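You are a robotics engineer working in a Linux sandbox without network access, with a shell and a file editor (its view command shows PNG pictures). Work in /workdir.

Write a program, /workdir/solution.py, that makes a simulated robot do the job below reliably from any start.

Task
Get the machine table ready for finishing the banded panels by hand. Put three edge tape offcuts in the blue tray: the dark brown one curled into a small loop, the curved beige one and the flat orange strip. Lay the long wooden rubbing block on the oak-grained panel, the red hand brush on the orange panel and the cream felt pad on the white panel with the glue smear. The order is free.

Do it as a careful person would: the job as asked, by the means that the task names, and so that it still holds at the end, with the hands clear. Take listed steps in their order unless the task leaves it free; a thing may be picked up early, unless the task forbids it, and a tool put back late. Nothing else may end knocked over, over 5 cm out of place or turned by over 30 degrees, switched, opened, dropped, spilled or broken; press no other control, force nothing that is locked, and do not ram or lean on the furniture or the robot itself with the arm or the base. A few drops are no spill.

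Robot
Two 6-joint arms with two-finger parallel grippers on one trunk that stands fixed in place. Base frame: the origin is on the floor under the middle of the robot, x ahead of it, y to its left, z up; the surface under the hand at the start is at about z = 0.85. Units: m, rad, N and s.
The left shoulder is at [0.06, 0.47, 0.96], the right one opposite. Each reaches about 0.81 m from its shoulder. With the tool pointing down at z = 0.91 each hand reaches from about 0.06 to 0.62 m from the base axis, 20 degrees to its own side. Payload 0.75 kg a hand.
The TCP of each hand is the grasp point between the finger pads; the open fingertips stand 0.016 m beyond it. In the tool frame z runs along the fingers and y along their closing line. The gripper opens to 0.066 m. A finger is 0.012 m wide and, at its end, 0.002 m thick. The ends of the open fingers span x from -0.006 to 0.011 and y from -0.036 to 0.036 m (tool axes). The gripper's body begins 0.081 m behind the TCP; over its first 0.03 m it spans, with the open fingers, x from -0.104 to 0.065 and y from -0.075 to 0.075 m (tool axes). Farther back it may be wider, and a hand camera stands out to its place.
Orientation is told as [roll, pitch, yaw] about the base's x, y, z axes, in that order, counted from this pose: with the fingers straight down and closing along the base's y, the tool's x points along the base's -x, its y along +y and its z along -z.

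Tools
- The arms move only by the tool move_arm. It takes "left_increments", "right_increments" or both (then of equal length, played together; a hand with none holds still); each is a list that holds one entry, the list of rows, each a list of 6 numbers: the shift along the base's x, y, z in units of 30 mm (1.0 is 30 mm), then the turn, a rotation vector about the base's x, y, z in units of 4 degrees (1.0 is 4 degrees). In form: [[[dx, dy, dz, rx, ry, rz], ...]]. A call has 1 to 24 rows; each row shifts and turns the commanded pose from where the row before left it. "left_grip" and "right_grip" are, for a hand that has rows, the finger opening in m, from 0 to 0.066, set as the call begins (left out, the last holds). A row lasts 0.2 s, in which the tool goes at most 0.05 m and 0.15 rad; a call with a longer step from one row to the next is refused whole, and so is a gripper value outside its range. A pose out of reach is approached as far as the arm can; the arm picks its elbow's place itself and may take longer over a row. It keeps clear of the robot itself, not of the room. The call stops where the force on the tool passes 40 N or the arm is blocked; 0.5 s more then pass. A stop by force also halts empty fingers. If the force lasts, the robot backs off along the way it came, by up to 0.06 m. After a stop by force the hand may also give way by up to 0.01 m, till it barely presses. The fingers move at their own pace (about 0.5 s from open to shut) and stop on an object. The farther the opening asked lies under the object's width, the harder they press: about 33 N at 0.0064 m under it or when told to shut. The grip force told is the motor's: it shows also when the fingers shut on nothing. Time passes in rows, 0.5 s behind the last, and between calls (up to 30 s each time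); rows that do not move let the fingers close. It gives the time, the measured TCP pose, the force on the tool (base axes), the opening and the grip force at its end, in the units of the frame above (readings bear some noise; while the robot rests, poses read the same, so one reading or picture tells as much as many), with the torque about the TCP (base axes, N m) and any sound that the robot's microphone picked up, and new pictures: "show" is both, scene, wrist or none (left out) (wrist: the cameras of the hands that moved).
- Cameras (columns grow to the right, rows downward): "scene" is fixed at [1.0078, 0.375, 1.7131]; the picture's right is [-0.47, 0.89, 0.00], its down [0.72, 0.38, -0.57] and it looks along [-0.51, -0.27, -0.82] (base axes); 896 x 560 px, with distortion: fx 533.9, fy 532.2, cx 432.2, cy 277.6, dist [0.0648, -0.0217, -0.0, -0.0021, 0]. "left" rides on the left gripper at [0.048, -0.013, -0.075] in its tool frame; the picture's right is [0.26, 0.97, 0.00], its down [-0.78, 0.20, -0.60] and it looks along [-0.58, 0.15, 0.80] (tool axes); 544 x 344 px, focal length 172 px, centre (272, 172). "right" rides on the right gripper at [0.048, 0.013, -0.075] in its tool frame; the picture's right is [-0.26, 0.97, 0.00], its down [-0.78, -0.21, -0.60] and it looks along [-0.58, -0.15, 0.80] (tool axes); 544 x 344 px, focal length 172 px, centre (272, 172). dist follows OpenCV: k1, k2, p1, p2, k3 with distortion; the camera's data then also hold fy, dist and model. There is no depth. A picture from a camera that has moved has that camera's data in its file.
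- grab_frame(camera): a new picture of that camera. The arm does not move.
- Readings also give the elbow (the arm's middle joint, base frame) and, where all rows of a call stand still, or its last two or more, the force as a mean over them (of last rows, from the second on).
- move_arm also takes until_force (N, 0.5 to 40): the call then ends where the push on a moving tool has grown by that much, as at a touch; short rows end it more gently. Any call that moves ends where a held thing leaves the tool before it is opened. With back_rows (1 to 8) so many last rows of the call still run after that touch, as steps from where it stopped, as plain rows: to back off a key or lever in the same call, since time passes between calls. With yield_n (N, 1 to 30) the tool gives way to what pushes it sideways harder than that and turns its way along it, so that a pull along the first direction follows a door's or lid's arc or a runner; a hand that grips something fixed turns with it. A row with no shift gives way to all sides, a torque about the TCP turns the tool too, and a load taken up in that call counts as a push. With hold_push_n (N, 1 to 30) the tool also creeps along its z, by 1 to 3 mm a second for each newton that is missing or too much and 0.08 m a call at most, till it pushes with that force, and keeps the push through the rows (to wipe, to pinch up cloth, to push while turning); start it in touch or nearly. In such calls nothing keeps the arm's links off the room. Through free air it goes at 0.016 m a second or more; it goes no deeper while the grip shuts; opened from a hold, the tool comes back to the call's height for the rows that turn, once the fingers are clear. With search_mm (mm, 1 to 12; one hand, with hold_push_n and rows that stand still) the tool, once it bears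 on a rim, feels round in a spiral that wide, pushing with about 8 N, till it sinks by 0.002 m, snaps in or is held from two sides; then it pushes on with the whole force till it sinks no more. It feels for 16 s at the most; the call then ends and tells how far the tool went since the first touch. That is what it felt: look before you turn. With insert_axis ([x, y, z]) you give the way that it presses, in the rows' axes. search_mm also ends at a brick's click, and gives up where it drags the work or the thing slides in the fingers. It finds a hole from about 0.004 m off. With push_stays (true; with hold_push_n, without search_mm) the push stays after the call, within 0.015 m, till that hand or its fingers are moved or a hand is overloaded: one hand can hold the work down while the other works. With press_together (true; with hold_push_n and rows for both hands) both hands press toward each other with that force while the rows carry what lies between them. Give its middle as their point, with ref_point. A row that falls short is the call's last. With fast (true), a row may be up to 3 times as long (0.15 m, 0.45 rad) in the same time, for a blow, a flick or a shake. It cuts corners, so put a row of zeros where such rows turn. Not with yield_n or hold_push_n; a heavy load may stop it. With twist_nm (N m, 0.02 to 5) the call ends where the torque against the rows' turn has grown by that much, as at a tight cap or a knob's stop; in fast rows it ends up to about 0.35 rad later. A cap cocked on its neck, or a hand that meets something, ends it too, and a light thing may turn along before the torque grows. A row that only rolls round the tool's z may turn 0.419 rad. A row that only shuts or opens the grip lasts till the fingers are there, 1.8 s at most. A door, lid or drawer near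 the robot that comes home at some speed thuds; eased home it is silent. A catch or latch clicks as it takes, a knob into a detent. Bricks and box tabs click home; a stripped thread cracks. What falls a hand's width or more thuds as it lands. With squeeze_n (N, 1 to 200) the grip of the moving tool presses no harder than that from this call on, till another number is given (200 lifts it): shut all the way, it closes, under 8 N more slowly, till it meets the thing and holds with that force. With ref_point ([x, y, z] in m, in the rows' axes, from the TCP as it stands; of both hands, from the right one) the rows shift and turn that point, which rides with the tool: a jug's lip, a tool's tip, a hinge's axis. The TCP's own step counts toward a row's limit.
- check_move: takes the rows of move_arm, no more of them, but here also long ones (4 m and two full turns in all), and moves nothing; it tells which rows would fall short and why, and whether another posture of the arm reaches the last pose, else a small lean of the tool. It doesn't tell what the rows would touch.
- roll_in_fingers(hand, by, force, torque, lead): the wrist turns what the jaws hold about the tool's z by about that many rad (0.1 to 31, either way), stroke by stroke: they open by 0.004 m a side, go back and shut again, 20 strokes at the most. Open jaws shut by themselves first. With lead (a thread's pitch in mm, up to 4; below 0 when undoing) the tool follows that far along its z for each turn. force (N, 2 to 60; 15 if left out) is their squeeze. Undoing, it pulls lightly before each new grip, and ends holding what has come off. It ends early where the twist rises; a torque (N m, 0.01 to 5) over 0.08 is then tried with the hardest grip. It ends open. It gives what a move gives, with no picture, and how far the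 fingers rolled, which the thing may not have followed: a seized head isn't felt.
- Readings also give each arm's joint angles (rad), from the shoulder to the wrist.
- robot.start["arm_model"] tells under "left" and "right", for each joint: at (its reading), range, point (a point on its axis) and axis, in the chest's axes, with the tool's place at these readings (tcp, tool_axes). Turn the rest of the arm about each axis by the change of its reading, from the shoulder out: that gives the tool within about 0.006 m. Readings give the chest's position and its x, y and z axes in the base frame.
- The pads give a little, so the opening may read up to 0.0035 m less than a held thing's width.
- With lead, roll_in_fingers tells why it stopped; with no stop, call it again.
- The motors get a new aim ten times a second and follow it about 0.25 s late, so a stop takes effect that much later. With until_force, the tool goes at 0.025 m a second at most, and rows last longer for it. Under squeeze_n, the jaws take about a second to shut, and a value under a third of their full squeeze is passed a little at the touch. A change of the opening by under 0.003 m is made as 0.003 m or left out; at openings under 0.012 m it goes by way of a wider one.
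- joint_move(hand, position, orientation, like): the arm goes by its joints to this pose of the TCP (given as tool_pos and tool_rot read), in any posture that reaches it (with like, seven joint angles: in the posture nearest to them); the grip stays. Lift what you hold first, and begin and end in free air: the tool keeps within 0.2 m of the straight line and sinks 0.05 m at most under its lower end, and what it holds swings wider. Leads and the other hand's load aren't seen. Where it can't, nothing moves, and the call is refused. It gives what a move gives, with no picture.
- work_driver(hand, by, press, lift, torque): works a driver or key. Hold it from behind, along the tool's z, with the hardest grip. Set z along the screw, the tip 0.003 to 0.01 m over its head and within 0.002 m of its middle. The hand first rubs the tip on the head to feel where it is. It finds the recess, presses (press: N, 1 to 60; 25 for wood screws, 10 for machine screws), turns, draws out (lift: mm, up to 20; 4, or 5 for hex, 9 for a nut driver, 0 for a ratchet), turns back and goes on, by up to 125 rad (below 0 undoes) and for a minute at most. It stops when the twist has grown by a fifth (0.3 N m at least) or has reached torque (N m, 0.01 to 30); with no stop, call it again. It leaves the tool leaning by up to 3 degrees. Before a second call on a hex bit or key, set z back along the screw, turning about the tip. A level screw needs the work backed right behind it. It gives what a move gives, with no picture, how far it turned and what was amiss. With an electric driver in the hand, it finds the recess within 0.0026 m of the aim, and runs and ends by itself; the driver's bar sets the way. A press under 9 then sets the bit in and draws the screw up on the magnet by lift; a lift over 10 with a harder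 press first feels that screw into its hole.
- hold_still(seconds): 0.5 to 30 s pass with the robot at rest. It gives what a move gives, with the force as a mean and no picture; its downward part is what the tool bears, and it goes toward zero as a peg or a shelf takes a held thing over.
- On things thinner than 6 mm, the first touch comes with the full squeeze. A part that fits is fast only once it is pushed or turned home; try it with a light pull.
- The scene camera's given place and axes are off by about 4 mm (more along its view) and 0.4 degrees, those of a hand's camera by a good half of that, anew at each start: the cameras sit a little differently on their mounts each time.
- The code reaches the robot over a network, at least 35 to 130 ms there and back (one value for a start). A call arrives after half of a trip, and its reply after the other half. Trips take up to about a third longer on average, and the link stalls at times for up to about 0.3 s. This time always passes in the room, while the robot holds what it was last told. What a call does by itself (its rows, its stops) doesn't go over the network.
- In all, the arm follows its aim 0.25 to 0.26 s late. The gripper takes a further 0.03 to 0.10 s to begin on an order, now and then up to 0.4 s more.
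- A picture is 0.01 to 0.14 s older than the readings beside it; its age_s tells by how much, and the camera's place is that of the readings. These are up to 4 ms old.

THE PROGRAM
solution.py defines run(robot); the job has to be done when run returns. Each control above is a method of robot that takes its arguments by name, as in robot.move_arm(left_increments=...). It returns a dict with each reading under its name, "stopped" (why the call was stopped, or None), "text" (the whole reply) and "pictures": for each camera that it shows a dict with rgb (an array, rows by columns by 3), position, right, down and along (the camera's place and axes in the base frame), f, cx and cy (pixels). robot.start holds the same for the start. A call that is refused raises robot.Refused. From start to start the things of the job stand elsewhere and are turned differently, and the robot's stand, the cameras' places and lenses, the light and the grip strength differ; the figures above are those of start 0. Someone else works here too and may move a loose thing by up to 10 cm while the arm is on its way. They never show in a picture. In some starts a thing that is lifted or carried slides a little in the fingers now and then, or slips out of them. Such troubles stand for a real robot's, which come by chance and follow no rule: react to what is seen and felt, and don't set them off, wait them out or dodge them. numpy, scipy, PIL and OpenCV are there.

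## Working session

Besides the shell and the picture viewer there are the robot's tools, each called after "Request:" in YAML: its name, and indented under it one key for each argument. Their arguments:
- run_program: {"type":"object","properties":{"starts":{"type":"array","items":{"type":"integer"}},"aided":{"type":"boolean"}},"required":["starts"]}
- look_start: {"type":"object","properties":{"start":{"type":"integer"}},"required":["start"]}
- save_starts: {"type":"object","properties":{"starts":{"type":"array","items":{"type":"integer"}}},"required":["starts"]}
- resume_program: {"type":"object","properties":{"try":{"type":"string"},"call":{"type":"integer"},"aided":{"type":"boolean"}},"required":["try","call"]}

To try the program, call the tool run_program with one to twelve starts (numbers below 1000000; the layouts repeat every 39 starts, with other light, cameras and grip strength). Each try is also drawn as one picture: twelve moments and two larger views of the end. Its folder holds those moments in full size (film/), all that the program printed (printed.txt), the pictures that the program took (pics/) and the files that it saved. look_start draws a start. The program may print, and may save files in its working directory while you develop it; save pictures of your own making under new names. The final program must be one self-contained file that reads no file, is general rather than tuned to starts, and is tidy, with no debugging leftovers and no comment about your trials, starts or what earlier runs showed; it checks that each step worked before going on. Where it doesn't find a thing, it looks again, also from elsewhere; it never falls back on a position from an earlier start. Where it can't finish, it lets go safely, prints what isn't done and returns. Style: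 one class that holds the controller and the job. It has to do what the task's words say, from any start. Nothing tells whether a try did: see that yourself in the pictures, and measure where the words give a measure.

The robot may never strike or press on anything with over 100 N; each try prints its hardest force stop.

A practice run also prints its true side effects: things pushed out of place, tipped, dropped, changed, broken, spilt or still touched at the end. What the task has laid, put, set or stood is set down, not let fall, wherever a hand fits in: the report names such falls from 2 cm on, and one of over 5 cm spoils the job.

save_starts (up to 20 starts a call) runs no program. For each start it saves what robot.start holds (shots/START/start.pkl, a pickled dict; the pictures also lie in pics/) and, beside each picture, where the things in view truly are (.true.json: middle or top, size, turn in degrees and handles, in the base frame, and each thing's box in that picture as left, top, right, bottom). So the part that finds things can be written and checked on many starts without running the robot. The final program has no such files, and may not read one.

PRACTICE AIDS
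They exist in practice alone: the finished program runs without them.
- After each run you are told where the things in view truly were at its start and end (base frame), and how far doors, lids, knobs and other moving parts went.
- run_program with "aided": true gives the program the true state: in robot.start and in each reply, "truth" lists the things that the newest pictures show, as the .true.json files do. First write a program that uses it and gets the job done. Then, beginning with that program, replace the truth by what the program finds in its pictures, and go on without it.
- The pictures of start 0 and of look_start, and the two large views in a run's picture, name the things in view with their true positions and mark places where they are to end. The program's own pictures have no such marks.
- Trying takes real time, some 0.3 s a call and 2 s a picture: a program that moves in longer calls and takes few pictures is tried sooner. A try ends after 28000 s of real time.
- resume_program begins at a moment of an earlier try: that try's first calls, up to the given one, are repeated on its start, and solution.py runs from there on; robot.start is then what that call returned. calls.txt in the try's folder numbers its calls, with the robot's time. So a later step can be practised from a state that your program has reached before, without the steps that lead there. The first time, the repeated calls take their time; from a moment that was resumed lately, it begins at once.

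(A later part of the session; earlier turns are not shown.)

View /workdir/runs/042_start232/film.png

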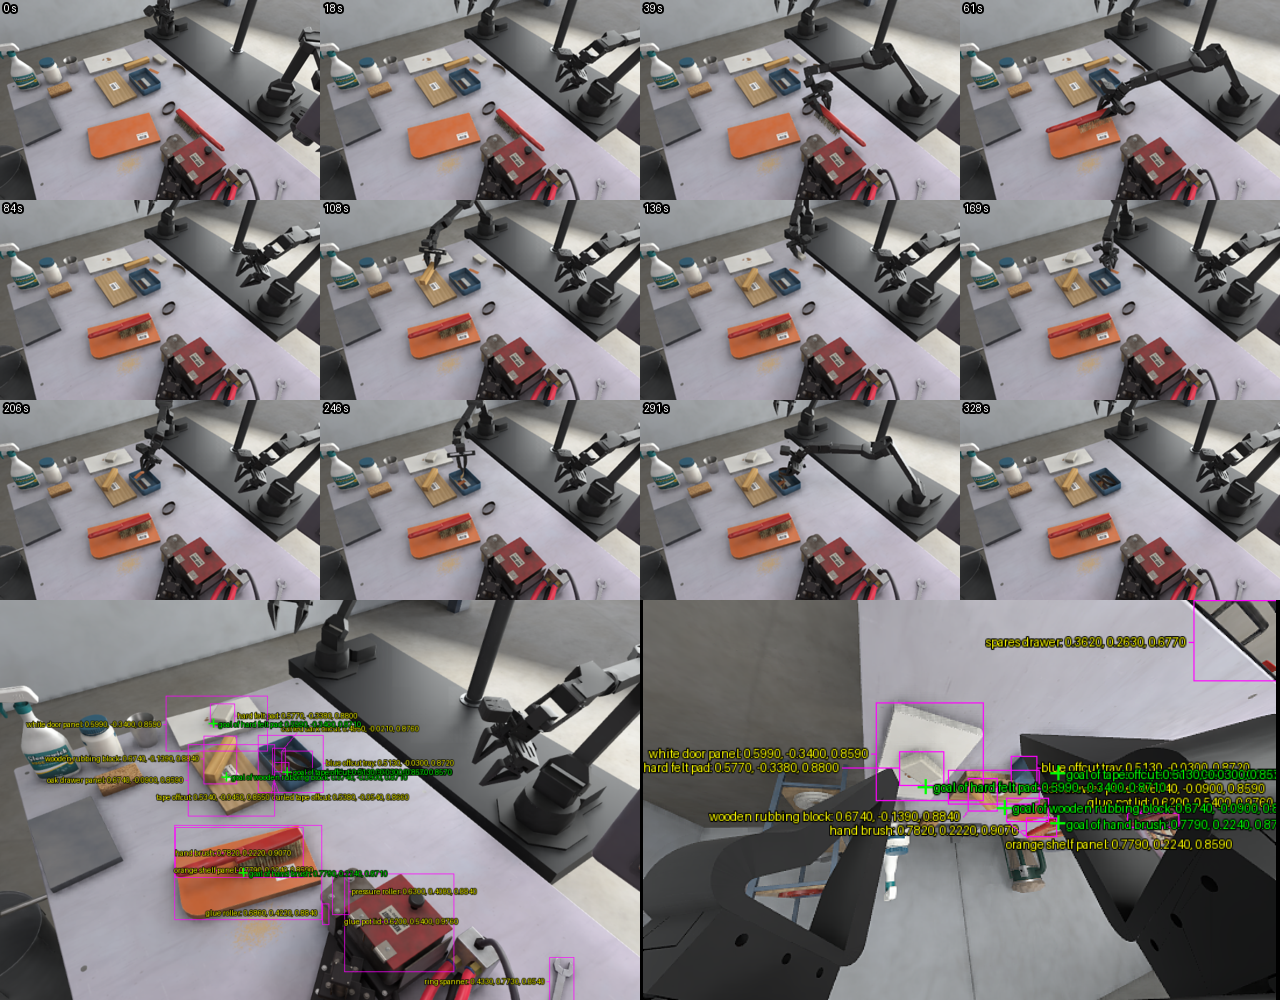

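```bash
cd /workdir; ls runs/042_start232 runs/042_start232/pics | head -120; wc runs/042_start232/log.txt; cat src/debug.py
```

```text
runs/042_start232:
calls.txt
film
film.png
fit000.jpg
fit001.jpg
fit002.jpg
fit003.jpg
fit004.jpg
fit005.jpg
fit006.jpg
fit007.jpg
fit008.jpg
fit009.jpg
fit010.jpg
fit011.jpg
fit012.jpg
fit013.jpg
fit014.jpg
fit015.jpg
fit016.jpg
fit017.jpg
fit018.jpg
fit019.jpg
fit020.jpg
fit021.jpg
fit022.jpg
fit023.jpg
fit024.jpg
fit025.jpg
fit026.jpg
fit027.jpg
fit028.jpg
fit029.jpg
fit030.jpg
fit031.jpg
fit032.jpg
fit033.jpg
fit034.jpg
fit035.jpg
fit036.jpg
fit037.jpg
fit038.jpg
fit039.jpg
fit040.jpg
fit041.jpg
fit042.jpg
fit043.jpg
fit044.jpg
fit045.jpg
fit046.jpg
fit047.jpg
fit048.jpg
fit049.jpg
fit050.jpg
fit051.jpg
fit052.jpg
fit053.jpg
fit054.jpg
fit055.jpg
fit056.jpg
fit057.jpg
fit058.jpg
fit059.jpg
fit060.jpg
log.txt
look001.pkl
look002.pkl
look004.pkl
look005.pkl
look006.pkl
look007.pkl
look008.pkl
look010.pkl
look011.pkl
look012.pkl
look013.pkl
look015.pkl
look016.pkl
look017.pkl
look018.pkl
look019.pkl
look020.pkl
look022.pkl
look023.pkl
look024.pkl
look025.pkl
look026.pkl
look027.pkl
look029.pkl
look030.pkl
look031.pkl
look032.pkl
look033.pkl
look034.pkl
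look036.pkl
look037.pkl
look038.pkl
look039.pkl
look040.pkl
look041.pkl
look043.pkl
look044.pkl
look045.pkl
look046.pkl
look047.pkl
look048.pkl
look049.pkl
look051.pkl
look052.pkl
look053.pkl
look054.pkl
look055.pkl
look056.pkl
look058.pkl
look059.pkl
look060.pkl
map003.png
map061.png
moves.pkl
  169  1921 13139 runs/042_start232/log.txt


# ---------------------------------------------------------------- development logging (not in the final program)
import pickle, sys, time, copy as copy_
sys.path.insert(0, '/workdir/dev')
import truth as _truth
from PIL import Image
_REN = dict(orange='orange panel', oak='oak panel', white='white panel', arc='curve')
_moves = []
_log = open('log.txt', 'w')
def _p(*a): print(*a, file=_log, flush=True)
def _f(v, k=1000, d=1): return '[' + ' '.join(f'{x * k:.{d}f}' for x in v) + ']'
def _e(e): return _f(e[:3]) + _f(e[3:], 1 / DEG)
def _draw(view, things, name):
    im = np.clip(view.rgb, 0, 255).astype(np.uint8).copy()
    for t in things:
        rim = contour(view, t, list(things), 0.004)
        for u in project(view, rim.points): cv2.circle(im, tuple(np.round(u * 8).astype(int)), 5, (0, 255, 0), -1, cv2.LINE_AA, 3)
    Image.fromarray(im).save(name, quality=88)

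class Logged(Job):
    @property
    def error(self): return {h: between(self.reading(h), self.tool(h)) for h in SHOULDERS}
    n = 0
    calls = 0
    def report(self, tag, view, truth=None, extra=()):
        o = ''
        T = {_REN.get(k, k): v for k, v in _truth.norm(truth).items()} if truth else {}
        for t in self.things.values():
            if t.share > .12:
                o += f' {t.name[:3]}:{t.match:.2f}/{t.share:.1f}'.replace('0.', '.')
                if t.name in T and t.name != 'curve':
                    d = np.hypot(*(np.array(T[t.name]['centre'][:2]) - (t.pose @ np.r_[0, 0, t.shape.size[2] / 2, 1])[:2])) * 1000
                    if d > 8: o += f'<{d:.0f}>'
        _p(f'  #{self.n} c{self.calls} {tag}{o}')
        _draw(view, list(self.things.values()) + list(extra), f'fit{self.n:03d}.jpg'); self.n += 1
    def command(self, hand, rows, grip=None, **options):
        self.calls += (len(rows) + 23) // 24
        before = self.reading(hand)
        try: super().command(hand, rows, grip, **options)
        finally:
            F = self.reply[hand + '_contact_force']
            _moves.append(dict(c=self.calls, hand=hand, rows=np.array(rows), before=before, after=self.reading(hand), lead=self.lead[hand].copy(), F=F, goal=self.goal, error=self.error[hand].copy(),
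                               options={k: v for k, v in options.items() if 'incr' not in k}, held=self.held and self.held.thing.name, w=self.width(hand), stopped=self.reply['stopped'], q=self.reply.get(hand + '_joint angles'), t=self.reply['clock']))
            self.goal = None
            if np.linalg.norm(F) > 30: _p('    force', F, 'c', self.calls, f'span {joints_for(hand, self.reading(hand))[1]:.3f}')
    goal = None
    def follow(self, hand, frames, **o):
        self.goal = frame_for(hand, self.joints_at(hand, frames[-1])); super().follow(hand, frames, **o)
    def overview(self):
        self.calls += 1
        v = super().overview(); self.report(f'scene edge {self.edge.pose[0, 3]:.4f} {yaw_of(self.edge.pose) / DEG:.1f}', v); return v
    def hand_view(self, hand, **o):
        state = copy_.deepcopy({k: v for k, v in vars(self).items() if k not in ('robot', 'reply', 'clutter', 'things', 'held', 'view')})
        state['things'] = {n: ([s is t.shape for s in SHAPES[n]].index(True), t.pose) for n, t in self.things.items()}
        state['held'] = self.held and (self.held.hand, self.held.thing.name, self.held.grip)
        self.g0 = self.held and self.held.grip
        try: self.view = super().hand_view(hand, **o); self.e0 = self.error[hand]
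        finally:
            if self.reply.get('pictures'): pickle.dump((hand, state, self.reply), open(f'look{self.n:03d}.pkl', 'wb'))
        return self.view
    def watch_slide(self, hand, **o):
        try: super().watch_slide(hand, **o)
        finally:
            if self.held:
                self.tell(hand); _p(f'      overhang {35 - 1000 * (np.linalg.inv(self.edge.pose) @ self.held.thing.pose)[0, 3]:.1f}')
    def look(self, hand, **o):
        v = super().look(hand, **o)
        if not o: self.tell(hand)
        return v
    def tell(self, hand):
        tag = f'{hand[0]} t{self.reply["clock"]:.0f} z{self.tool(hand)[2, 3]:.3f} err{_e(self.error[hand])} d{np.linalg.norm((self.error[hand] - self.e0)[:3]) * 1000:.1f}/{np.linalg.norm((self.error[hand] - self.e0)[3:]) / DEG:.1f}'
        if self.held:
            e = between(np.linalg.inv(self.g0), np.linalg.inv(self.held.grip)); tag += (f' dgrip{_e(e)}' if abs(e).max() > 1e-6 else '') + f' w{self.width(hand)}'
        self.report(tag, self.view, self.reply.get('truth'))
        if self.held and self.reply.get('truth'):
            T = {_REN.get(k, k): v for k, v in _truth.norm(self.reply['truth']).items()}.get(self.held.thing.name)
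            t = self.held.thing; z = apply(t.pose, np.vstack(t.shape.solids))[:, 2]
            if T: _p(f'      load true tilt {T["tilt"]} z {T["foot_top_z"]} | mine tilt {np.arccos(min(t.pose[2, 2], 1)) / DEG:.0f} z {z.min():.3f} {z.max():.3f}')
    def settle(self, hand, target, rounds=4, shift=0.002):
        c = self.calls; super().settle(hand, target, rounds, shift)
        if rounds > 2: _p(f'    settle x{self.calls - c} miss{_e(between(target, self.tool(hand)))} F{self.reply[hand + "_contact_force"]}')
    def find(self, name, view, least=0.0, near=None, thorough=False, witnesses=()):
        old = self.things[name].pose if name in self.things else None
        r = super().find(name, view, least, near, thorough, witnesses)
        if (old is not None or not r) and self.scene_camera is not None: _p('    find', name, 'near' if near is not None else '', 'thorough' if thorough else '', r, (_e(between(old, self.things[name].pose)) + f' {merit_of(self.things[name]):.2f}') if r else '')
        return r
    def plan(self, thing, ignored=()):
        p = super().plan(thing, ignored)
        if ignored: _p(f'  alone {p.cost:.1f}'); return p
        if np.isfinite(p.cost):
            g = p.way.grasp; _p(f'PLAN {thing.name} c{self.calls} cost {p.cost:.1f} ({p.way.cost:.1f}) {p.way.hand} at {_f(g[:2, 3])} tilt {np.arctan2(-g[2, 0], -g[2, 2]) / DEG:.0f} open {p.way.opening}', [(_f(s[:2, 3]), round(yaw_of(s) / DEG)) for s in getattr(p, 'stops', [])] or '')
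        else: _p('PLAN', thing.name, 'none')
        return p
    def lay(self):
        _p('LAY', self.held.thing.name, 'c', self.calls); super().lay()
    def close_on(self, thing, way, opening, **o):
        try: super().close_on(thing, way, opening, **o)
        finally: _p('    closed', self.width(way.hand), self.reply[way.hand + '_finger_force'])
    def recover(self):
        _p('RECOVER c', self.calls, self.reply['stopped'], getattr(self, 'last', '')); super().recover()
    def work(self):
        try: super().work()
        except RuntimeError as e: self.last = str(e)[:80]; raise
    def survey(self):
        _p('SURVEY'); super().survey(); self.laid |= PRELAID & set(self.things); self.taken |= self.laid
        Image.fromarray(np.uint8(np.clip((height_map(self.resting(), self.clutter) - TABLE) / .18, 0, 1) ** .6 * 255)).save(f'map{self.n:03d}.png')

class Dropping(Logged):
    """fault injection: lets things fall on their first carry"""
    def __init__(self, robot):
        super().__init__(robot); self.rng = np.random.default_rng(int(abs(robot.start['left_joint angles'][0]) * 1e3 + abs(robot.start['right_tool_pos'][0]) * 1e6))
        self.todrop = {n for n in GOALS if self.rng.random() < DROP}; self.carrying = False
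    def travel(self, hand, target, opening=None):
        self.carrying = bool(self.held and self.held.thing.name in self.todrop)
        try: super().travel(hand, target, opening)
        finally: self.carrying = False
    def follow(self, hand, frames, **o):
        if not self.carrying: return super().follow(hand, frames, **o)
        self.carrying = False; t = self.held.thing; self.todrop.discard(t.name)
        k = int(self.rng.uniform(0, .8) * len(frames)) + 1; super().follow(hand, frames[:k], **o)
        silent = self.rng.random() < .3
        _p('INJECT drop', t.name, 'silent' if silent else '', _f(t.pose[:3, 3])); print('INJECT', t.name, 'silent' if silent else '')
        self.command(hand, [STILL] * 4, grip=max(self.width(hand), t.shape.width) + .01); self.command(hand, [STILL] * 3, grip=t.shape.shut)
        if silent: return super().follow(hand, frames[k:] or frames[-1:], **o)
        self.forget_load(); raise RuntimeError('the held thing left the tool')

class Refusing(Logged):
    """fault injection: the first grip of each thing cannot be laid"""
    def __init__(self, robot): super().__init__(robot); self.refused = set()
    def lay(self):
        t = self.held.thing
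        if t.name in self.refused: return super().lay()
        self.refused.add(t.name); h = self.held.hand
        spot = plan_laying(self.held, self.tool(h), self.flaws[h][6:], self.choices(t))
        self.travel(h, spot.base.pose @ spot.local @ np.linalg.inv(self.held.grip)); self.held.layings = MOST_LAYINGS
        _p('INJECT refusal', t.name); raise RuntimeError('injected')

PRELAID = set()
DROP = 0
KIND = Logged

def run(robot):
    t0, c0 = time.time(), time.process_time()
    job = (Dropping if DROP else KIND)(robot)
    try: job.run()
    finally: pickle.dump(_moves, open('moves.pkl', 'wb')); _p('real time', round(time.time() - t0), 'cpu', round(time.process_time() - c0))
```

```bash
cd /workdir; cut -c1-230 runs/042_start232/log.txt | sed -n '1,169p'
```

```text
SURVEY
  #0 c5 scene edge 0.2060 -0.5 tra:.96/1.0 ora:.92/1.0 oak:.92/1.0 bru:.97/1.0 blo:.87/1.0 whi:.96/1.0
  #1 c6 l t18 z1.075 err[-15.7 3.9 2.2][2.7 -0.2 0.2] d16.3/2.7 ora:.97/1.0<14> oak:.99/.4<18> bru:.84/1.0<13> loo:.98/.9<15> cur:.63/.9
  #2 c7 r t19 z1.090 err[-8.8 -16.2 14.0][1.0 -3.4 2.1] d23.1/4.1 tra:.93/.5<20> ora:.05/.5<14> oak:.78/.8<18> blo:.98/1.0<17> whi:.93/.9<23> pad:.99/1.0<19> str:1.00/1.0<19> cur:.95/1.0
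  #3 c8 scene edge 0.2180 -0.5 tra:.96/1.0 ora:.92/1.0 oak:.92/1.0 bru:.97/1.0 blo:.87/1.0 whi:.96/1.0 pad:.96/1.0 str:.99/.9 loo:.98/1.0 cur:.95/1.0
PLAN brush c8 cost 4.7 (3.3) left at [88.3 -0.0] tilt 45 open 0.06 
  #4 c12 l t30 z0.964 err[2.1 4.2 5.9][2.3 -2.1 -0.2] d6.4/0.3 bru:.94/.9
    settle x1 miss[-0.3 -1.0 -0.4][0.3 0.3 0.2] F[23.6, -16.8, -0.9]
  #5 c14 l t32 z0.954 err[2.5 3.0 5.8][2.6 -2.2 -0.3] d1.2/0.4 bru:.93/.9
    settle x2 miss[0.1 -0.1 0.0][0.0 -0.3 0.1] F[-19.5, 11.0, 0.5]
    closed 0.0355 22.1
  #6 c20 l t39 z0.938 err[3.0 3.0 5.8][2.6 -2.2 -0.4] d0.0/0.0 dgrip[4.7 -1.0 0.0][-0.2 -0.0 -0.1] w0.0355 bru:.90/.9<9>
      load true tilt 0 z [0.882, 0.961] | mine tilt 1 z 0.882 0.957
LAY brush c 20
    force [-26.7, 9.2, -13.9] c 22 span 0.590
  #7 c24 l t48 z1.107 err[-1.3 -1.4 2.7][1.7 -1.0 0.4] d6.2/0.8 w0.0357 ora:1.00/.2 bru:.38/.9<11>
      load true tilt 24 z [0.96, 1.148] | mine tilt 1 z 1.049 1.121
    settle x3 miss[-0.5 -0.1 0.5][0.2 0.1 -0.3] F[-22.9, 8.1, -0.4]
  #8 c28 l t54 z0.938 err[-5.4 -7.8 2.7][2.1 -1.2 -1.2] d5.0/0.5 dgrip[1.4 0.1 0.1][2.1 7.4 0.1] w0.0357 ora:1.00/.3 oak:1.00/.2 bru:.92/.8
      load true tilt 8 z [0.85, 0.967] | mine tilt 8 z 0.869 0.949
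RECOVER c 28 None the brush has shifted in the fingers
  #9 c30 scene edge 0.2180 -0.5 tra:.63/1.0 ora:.81/1.0 oak:.93/1.0 bru:.92/.8 blo:.88/1.0 whi:.95/1.0 pad:.94/1.0 str:.99/.9 loo:.87/1.0 cur:.96/1.0
  #10 c31 l t57 z0.946 err[-6.2 -8.5 2.3][2.2 -1.3 -1.0] d1.4/0.1 w0.0357 ora:1.00/.3 oak:.99/.2 bru:.93/.9
      load true tilt 8 z [0.856, 0.974] | mine tilt 8 z 0.876 0.957
LAY brush c 31
  #11 c34 l t61 z0.967 err[-6.2 -11.1 3.8][1.9 -1.6 -1.3] d0.9/0.2 w0.0357 ora:1.00/.4 bru:.98/.9
      load true tilt 2 z [0.91, 0.989] | mine tilt 0 z 0.912 0.989
    settle x2 miss[-0.8 0.7 -1.2][-0.2 0.4 0.3] F[-20.7, 9.7, -1.1]
  #12 c37 l t64 z0.938 err[-6.8 -11.9 3.5][1.9 -1.6 -1.6] d0.8/0.1 w0.0357 ora:1.00/.4 bru:.96/.9
      load true tilt 2 z [0.878, 0.961] | mine tilt 0 z 0.882 0.956
    settle x4 miss[1.0 -0.3 1.9][-0.0 -0.3 -0.1] F[-6.4, 1.6, 6.2]
    force [27.8, -11.1, 3.1] c 45 span 0.557
  #13 c46 l t76 z1.038 err[-7.2 -8.9 3.7][2.0 -1.9 -0.7] d0.3/0.3 ora:.92/.5 bru:.95/.7
    find tray near  False 
    find strip near  False 
    find curve near  False 
  #14 c47 scene edge 0.2180 -0.5 tra:.46/1.0 ora:.91/.9 oak:.87/1.0 bru:.97/1.0 blo:.87/1.0 whi:.95/1.0 pad:.96/1.0 str:.40/.9 loo:.97/1.0 cur:.04/1.0
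PLAN block c47 cost 4.1 (2.0) right at [47.6 -0.0] tilt 40 open 0.058 
  #15 c52 r t92 z0.966 err[-12.6 -2.5 0.2][2.0 1.1 3.7] d15.3/2.0 tra:.93/.5 oak:.97/.4 blo:.98/.8<8> whi:.94/.7 str:.98/.2<9>
    settle x2 miss[0.7 -1.0 -0.4][-0.3 -0.0 -0.1] F[2.0, 0.6, 5.2]
  #16 c55 r t96 z0.909 err[-14.2 -2.4 -3.1][1.8 1.5 3.2] d2.4/0.3 tra:.97/.3 oak:.99/.3 blo:.95/.9 whi:.93/.6 str:.96/.4<10>
    settle x3 miss[-0.6 -0.9 -0.9][0.2 0.2 -0.2] F[-6.5, -7.8, 3.6]
    closed 0.0315 22.2
  #17 c62 r t103 z0.906 err[-15.3 -3.2 -2.4][1.9 1.4 3.2] d1.5/0.1 w0.0315 tra:.97/.2 blo:.94/.8<9> str:1.00/.4<10>
      load true tilt 0 z [0.882, 0.915] | mine tilt 0 z 0.882 0.915
LAY block c 62
    force [31.4, 12.3, -1.6] c 64 span 0.558
    force [31.6, 11.2, -2.2] c 65 span 0.558
  #18 c65 r t110 z0.932 err[-4.3 -5.9 8.5][2.0 -3.4 0.4] d2.3/1.2 w0.0315 tra:.90/.1 oak:.99/.4 blo:.99/.8 whi:.97/.2
      load true tilt 0 z [0.908, 0.94] | mine tilt 0 z 0.908 0.941
    settle x2 miss[-0.6 -0.5 1.2][0.0 -0.1 -0.0] F[-25.8, -11.5, -2.0]
  #19 c68 r t113 z0.907 err[-4.0 -7.5 6.8][1.7 -3.9 0.0] d1.8/0.5 w0.0315 tra:.63/.1 oak:.98/.4 blo:.98/.8 whi:.84/.1
      load true tilt 0 z [0.884, 0.917] | mine tilt 1 z 0.883 0.917
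    settle x2 miss[0.1 0.4 0.7][0.1 0.2 0.1] F[-27.0, -10.8, -1.8]
    force [29.8, 12.3, 1.0] c 73 span 0.570
    force [28.2, 12.2, 1.4] c 74 span 0.570
  #20 c74 r t120 z0.972 err[-5.1 -5.9 9.0][2.1 -3.6 0.3] d1.9/0.3 tra:.92/.3 ora:.94/.2 oak:.98/.6 blo:.99/.8 loo:1.00/.3
  #21 c75 scene edge 0.2180 -0.5 tra:.90/1.0 ora:.91/.9 oak:.94/.9 bru:.97/1.0 blo:.95/1.0 whi:.87/1.0 pad:.97/1.0 str:.99/.9 loo:.98/1.0 cur:.96/1.0
PLAN pad c75 cost 0.9 (0.4) right at [1.1 0.0] tilt 15 open 0.066 
  #22 c78 r t127 z0.980 err[-10.3 1.9 3.4][4.0 -2.0 0.7] d3.1/0.3 tra:.96/.4 blo:.96/.2 pad:.99/.8<9> str:.99/.8 loo:.96/.7 cur:.95/1.0
    settle x1 miss[1.1 0.6 -1.3][0.1 -0.0 -0.2] F[2.3, 3.6, 7.1]
  #23 c80 r t130 z0.906 err[-8.3 -0.1 3.6][3.6 -2.3 -0.0] d1.2/0.2 tra:.69/.2 pad:.96/1.0<9> str:1.00/.3 loo:1.00/.6 cur:.98/1.0
    settle x3 miss[1.0 1.1 -0.9][0.1 0.1 0.1] F[-9.8, -10.1, 1.0]
    closed 0.044 9.4
  #24 c86 r t137 z0.899 err[-8.2 -0.5 3.5][3.6 -2.3 -0.0] d0.4/0.0 w0.0428 pad:.63/.7<10> str:.97/.2 cur:.94/.2
      load true tilt 1 z [0.876, 0.903] | mine tilt 1 z 0.877 0.902
LAY pad c 86
  #25 c89 r t143 z0.921 err[-4.6 -3.8 3.7][2.4 -3.5 1.0] d1.1/0.3 w0.0428 oak:.96/.2 blo:.01/.2 whi:.98/.3 pad:.57/.8
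      load true tilt 1 z [0.899, 0.925] | mine tilt 1 z 0.898 0.924
    settle x2 miss[-0.5 -0.6 -1.0][0.0 0.1 0.1] F[0.9, -0.7, 4.8]
  #26 c92 r t146 z0.904 err[-5.1 -3.8 3.3][2.4 -3.6 0.9] d0.7/0.1 w0.0428 oak:.98/.2 blo:.26/.2 whi:.91/.3 pad:.69/.8
      load true tilt 0 z [0.882, 0.908] | mine tilt 0 z 0.882 0.907
    settle x1 miss[-0.3 -0.2 1.3][0.0 -0.2 -0.1] F[6.3, 2.0, 5.5]
  #27 c97 r t152 z0.962 err[-5.0 -3.0 4.0][2.5 -3.5 1.1] d0.7/0.3 ora:.98/.4 oak:.99/.4 bru:.85/.3 blo:.92/.8 whi:.99/.6 pad:.90/1.0
  #28 c98 scene edge 0.2180 -0.5 tra:.92/1.0 ora:.91/.9 oak:.92/.9 bru:.97/1.0 blo:.96/1.0 whi:.98/1.0 pad:.88/1.0 str:.99/.9 loo:1.00/1.0 cur:.95/1.0
PLAN strip c98 cost 1.6 (0.5) right at [-20.0 0.0] tilt -5 open 0.034 [('[315.4 -126.3]', 180), ('[229.7 -144.7]', 180)]
  #29 c101 r t162 z0.970 err[-8.2 2.8 1.3][4.0 -1.2 2.0] d3.2/0.6 tra:.96/.4 whi:.91/.3<8> pad:.31/.2 str:1.00/1.0 cur:.94/.3
    settle x2 miss[0.0 0.1 -1.5][-0.0 0.0 0.0] F[-16.2, -14.8, -1.1]
  #30 c104 r t166 z0.881 err[-6.5 1.1 0.7][3.7 -1.2 1.9] d2.1/0.5 whi:.86/.4<10> str:1.00/1.0
    settle x1 miss[0.3 -0.3 1.8][-0.0 -0.1 -0.1] F[4.0, 2.6, 6.2]
    closed 0.0217 4.6
  #31 c109 r t175 z0.866 err[-8.4 1.4 0.1][3.8 -0.6 1.7] d0.3/0.0 dgrip[11.8 -0.1 -0.0][-0.1 2.6 -0.2] w0.022 oak:1.00/.2 blo:.93/.2 str:1.00/.7<8>
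      load true tilt 1 z [0.85, 0.851] | mine tilt 2 z 0.849 0.852
      overhang -77.3
  #32 c111 r t178 z0.866 err[-10.5 1.4 -0.1][3.7 -0.3 1.5] d0.9/0.0 dgrip[10.3 0.1 -0.3][0.1 0.5 0.1] w0.022 oak:1.00/.2 blo:.93/.2 str:1.00/.6<9>
      load true tilt 1 z [0.85, 0.851] | mine tilt 1 z 0.850 0.852
      overhang -10.9
  #33 c113 r t180 z0.866 err[-11.3 1.4 0.1][3.7 -0.1 1.5] d0.0/0.0 w0.022 oak:1.00/.2 blo:.93/.2 str:1.00/.6<9>
      load true tilt 1 z [0.849, 0.851] | mine tilt 1 z 0.850 0.852
      overhang 23.1
  #34 c117 r t185 z0.915 err[-11.4 1.5 0.3][4.0 0.0 1.7] d0.6/0.2 tra:.92/.3 oak:1.00/.2 blo:.92/.7 whi:.99/.5<10> pad:.66/.3 str:1.00/1.0<8> cur:.94/.2
  #35 c118 scene edge 0.2180 -0.2 tra:.92/1.0 ora:.91/.9 oak:.93/.9 bru:.97/1.0 blo:.96/1.0 whi:.96/1.0 pad:.87/1.0 str:.96/1.0 loo:.99/1.0 cur:.96/1.0
PLAN strip c118 cost 2.4 (0.4) right at [27.4 -0.0] tilt 25 open 0.04 
  #36 c121 r t191 z0.977 err[-19.5 0.8 -4.3][2.2 1.9 3.0] d2.1/0.5 tra:.99/.3 oak:1.00/.2 blo:.84/.8 whi:.90/.5 pad:.71/.5 str:1.00/1.0<9> cur:.96/1.0
    settle x2 miss[0.4 -0.1 -0.9][0.4 -0.0 -0.1] F[-0.1, 3.4, 6.4]
  #37 c124 r t195 z0.882 err[-20.9 -0.6 -4.3][2.0 2.1 2.4] d0.8/0.2 tra:.95/.4 oak:1.00/.2 blo:.96/.7 whi:.97/.5 pad:.92/.5 str:1.00/1.0<10>
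    settle x1 miss[-1.1 -1.4 0.5][-0.4 0.0 0.0] F[0.8, 3.8, 6.5]
    closed 0.0217 6.8
  #38 c128 r t200 z0.889 err[-21.0 -0.6 -4.2][2.0 2.1 2.4] d0.3/0.0 dgrip[-0.7 -0.4 -0.3][-0.3 13.4 1.0] w0.0217 whi:1.00/.4 str:.97/.4<14>
      load true tilt 17 z [0.862, 0.879] | mine tilt 14 z 0.864 0.882
LAY strip c 128
    force [21.2, 24.0, 0.4] c 130 span 0.550
  #39 c131 r t207 z0.938 err[-12.8 2.1 1.7][2.3 -0.5 3.1] d2.4/0.3 dgrip[-1.3 -0.2 -0.4][-0.3 1.8 0.0] w0.0217 tra:.84/.2 oak:.97/.1 blo:.79/.3 pad:.82/.4 str:.98/.4<13> loo:.89/.2
      load true tilt 12 z [0.916, 0.93] | mine tilt 6 z 0.921 0.930
    settle x4 miss[1.3 0.9 -0.1][-0.0 0.0 -0.2] F[-14.9, -20.5, -0.3]
  #40 c136 r t212 z0.901 err[-10.1 1.3 0.8][2.4 -0.2 2.9] d3.4/0.2 dgrip[-1.8 -0.4 -0.6][-0.6 4.7 1.0] w0.0217 tra:.80/.2 blo:.99/.2 str:1.00/.3<13>
      load true tilt 12 z [0.878, 0.894] | mine tilt 9 z 0.883 0.894
    settle x4 miss[0.4 0.5 1.2][-0.1 -0.3 -0.2] F[0.3, -0.1, -8.5]
  #41 c143 r t219 z0.932 err[-12.1 0.8 1.3][2.3 -0.0 2.9] d1.4/0.1 tra:.99/.3 oak:.99/.2 blo:.87/.4 pad:.79/.3 str:1.00/1.0 loo:.96/.3
  #42 c144 scene edge 0.2180 -0.5 tra:.89/1.0 ora:.91/.9 oak:.96/.9 bru:.97/1.0 blo:.96/1.0 whi:.95/1.0 pad:.91/1.0 str:.75/.9 loo:.99/1.0 cur:.95/1.0
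PLAN curve c144 cost 3.2 (1.0) right at [-1.9 12.2] tilt 35 open 0.022 
  #43 c147 r t229 z0.982 err[-10.0 -1.9 7.9][4.0 -1.8 -0.3] d4.6/0.4 tra:.95/.4 ora:.99/.2 loo:.93/.2 cur:.89/.7
    settle x3 miss[0.1 0.2 0.1][-0.0 0.1 0.2] F[-8.7, -13.1, -0.1]
  #44 c151 r t234 z0.903 err[-7.0 -2.3 6.5][2.9 -1.9 -1.1] d0.8/0.6 tra:.98/.1 cur:.97/.9
    settle x2 miss[-0.1 0.4 -1.4][-0.3 0.1 -0.0] F[9.4, 13.0, -2.2]
  #45 c154 r t236 z0.902 err[-6.8 -2.1 7.0][2.8 -1.9 -1.2] d0.8/0.1 tra:.98/.2 cur:.98/.9
    settle x2 miss[0.4 0.9 0.2][0.4 -0.3 -0.1] F[2.7, 3.0, 6.1]
    closed 0.0035 21.5
  #46 c160 r t243 z0.902 err[-8.7 -3.4 5.9][2.9 -2.4 -1.1] d2.6/0.5 dgrip[-1.6 0.3 0.2][2.7 -0.1 -4.0] w0.0035 tra:.99/.2 cur:1.00/.4
      load true tilt 8 z [0.879, 0.913] | mine tilt 4 z 0.880 0.904
LAY curve c 160
  #47 c163 r t248 z0.948 err[-5.8 -2.2 8.0][3.5 -3.1 -0.1] d5.2/0.8 w0.0035 tra:.96/.4 blo:.92/.4 str:1.00/.6 cur:1.00/.4
      load true tilt 5 z [0.927, 0.956] | mine tilt 1 z 0.926 0.949
    settle x3 miss[-0.3 -0.2 -0.7][0.0 0.2 0.0] F[-18.8, -15.4, 0.4]
  #48 c167 r t252 z0.895 err[-4.1 -2.6 7.1][3.0 -3.0 -0.7] d0.5/0.3 w0.0035 tra:.98/.2 str:.77/.4 cur:.93/.4
      load true tilt 4 z [0.873, 0.902] | mine tilt 0 z 0.873 0.895
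    settle x3 miss[1.3 0.3 0.6][0.2 0.1 0.3] F[-19.6, -13.4, -0.9]
  #49 c174 r t261 z0.947 err[-5.1 -1.7 7.7][3.4 -3.1 -0.2] d0.4/0.2 tra:.95/.5 blo:.90/.3 str:.99/.9 cur:.90/.8
  #50 c175 scene edge 0.2180 -0.2 tra:.90/1.0 ora:.91/.9 oak:.91/.9 bru:.97/1.0 blo:.94/1.0 whi:.91/1.0 pad:.94/1.0 str:.72/.9 loo:.99/1.0 cur:.82/1.0
PLAN loop c175 cost 4.7 (1.1) left at [-15.6 23.2] tilt 35 open 0.022 
  #51 c180 l t277 z0.978 err[-1.0 -6.8 7.1][1.7 -3.1 -1.1] d2.8/0.4 ora:.99/.4 oak:.99/.1 loo:.93/.5
    settle x2 miss[0.9 -0.2 0.3][-0.1 0.0 0.0] F[-12.2, 8.9, 1.8]
  #52 c183 l t281 z0.899 err[-0.6 -7.8 6.1][1.6 -2.4 -1.8] d1.3/0.5 loo:.83/.9
    settle x2 miss[0.7 1.3 -0.1][0.3 -0.1 0.1] F[-11.9, 10.8, 1.2]
    closed 0.003 21.9
  #53 c189 l t287 z0.903 err[-0.5 -7.6 6.2][1.6 -2.4 -1.7] d0.0/0.0 dgrip[-0.7 -1.0 -1.0][-0.5 -0.2 -0.7] w0.003 loo:.94/.4
      load true tilt 0 z [0.882, 0.901] | mine tilt 1 z 0.882 0.901
LAY loop c 189
  #54 c192 l t293 z0.937 err[-5.5 -8.9 0.9][1.6 -2.2 0.1] d3.3/0.8 w0.003 tra:.89/.4 ora:.95/.2 bru:.95/.2 whi:.94/.3<9> loo:.96/.4 cur:1.00/.2
      load true tilt 2 z [0.915, 0.936] | mine tilt 1 z 0.916 0.936
    settle x2 miss[-0.2 0.3 1.0][-0.4 -0.1 0.1] F[-16.5, 16.3, 0.0]
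  #55 c195 l t296 z0.899 err[-5.6 -9.3 0.5][1.6 -1.9 0.0] d1.1/0.5 w0.003 tra:.78/.4 whi:1.00/.1<10> loo:.66/.4 cur:.75/.1
      load true tilt 1 z [0.878, 0.897] | mine tilt 0 z 0.879 0.898
    settle x3 miss[-0.7 -0.7 5.3][-0.3 0.2 -0.1] F[-11.7, 11.8, 14.1]
    find loop near  False 
    find curve near  False 
  #56 c202 l t304 z0.940 err[-4.7 -9.8 0.8][1.7 -2.2 0.2] d1.4/0.4 tra:.91/.4 ora:.98/.2 whi:.84/.3<9> str:.68/.4 loo:.33/.7<9> cur:.46/.9
SURVEY
    find strip near  False 
    find loop near  False 
  #57 c205 scene edge 0.2180 -0.5 tra:.95/1.0 ora:.91/.9 oak:.92/.9 bru:.97/1.0 blo:.94/1.0 whi:.97/1.0 pad:.89/1.0 str:.30/.9 loo:.48/1.0 cur:.65/.9
  #58 c206 l t313 z1.078 err[-7.3 0.4 -0.7][3.2 0.1 1.1] d2.9/0.5 ora:.97/.9 oak:1.00/.4 bru:.97/1.0 blo:.95/.3
  #59 c207 r t314 z1.072 err[1.3 -3.7 6.5][1.5 -4.0 1.4] d5.4/0.9 tra:.92/.2 ora:.96/.5 oak:.99/.7 bru:.95/.5 blo:.96/1.0 whi:.93/.8<10> pad:.86/1.0
    find strip near  False 
    find strip near  False 
    find strip near  False 
    find strip   False 
    find strip   False 
    find strip   False 
    find strip near thorough False 
    find strip near thorough False 
    find strip near thorough False 
    find strip  thorough False 
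    find strip  thorough False 
    find strip  thorough False 
    force [-21.8, -20.2, -8.0] c 208 span 0.575
    find loop near  False 
  #60 c210 r t322 z1.000 err[-8.0 1.2 5.9][3.0 -2.1 2.1] d2.6/0.3 tra:.97/.5 ora:1.00/.5 oak:.99/.6 bru:.92/.8 blo:.95/.8 str:.94/.6 loo:.48/.4 cur:.62/.6
real time 560 cpu 36
```

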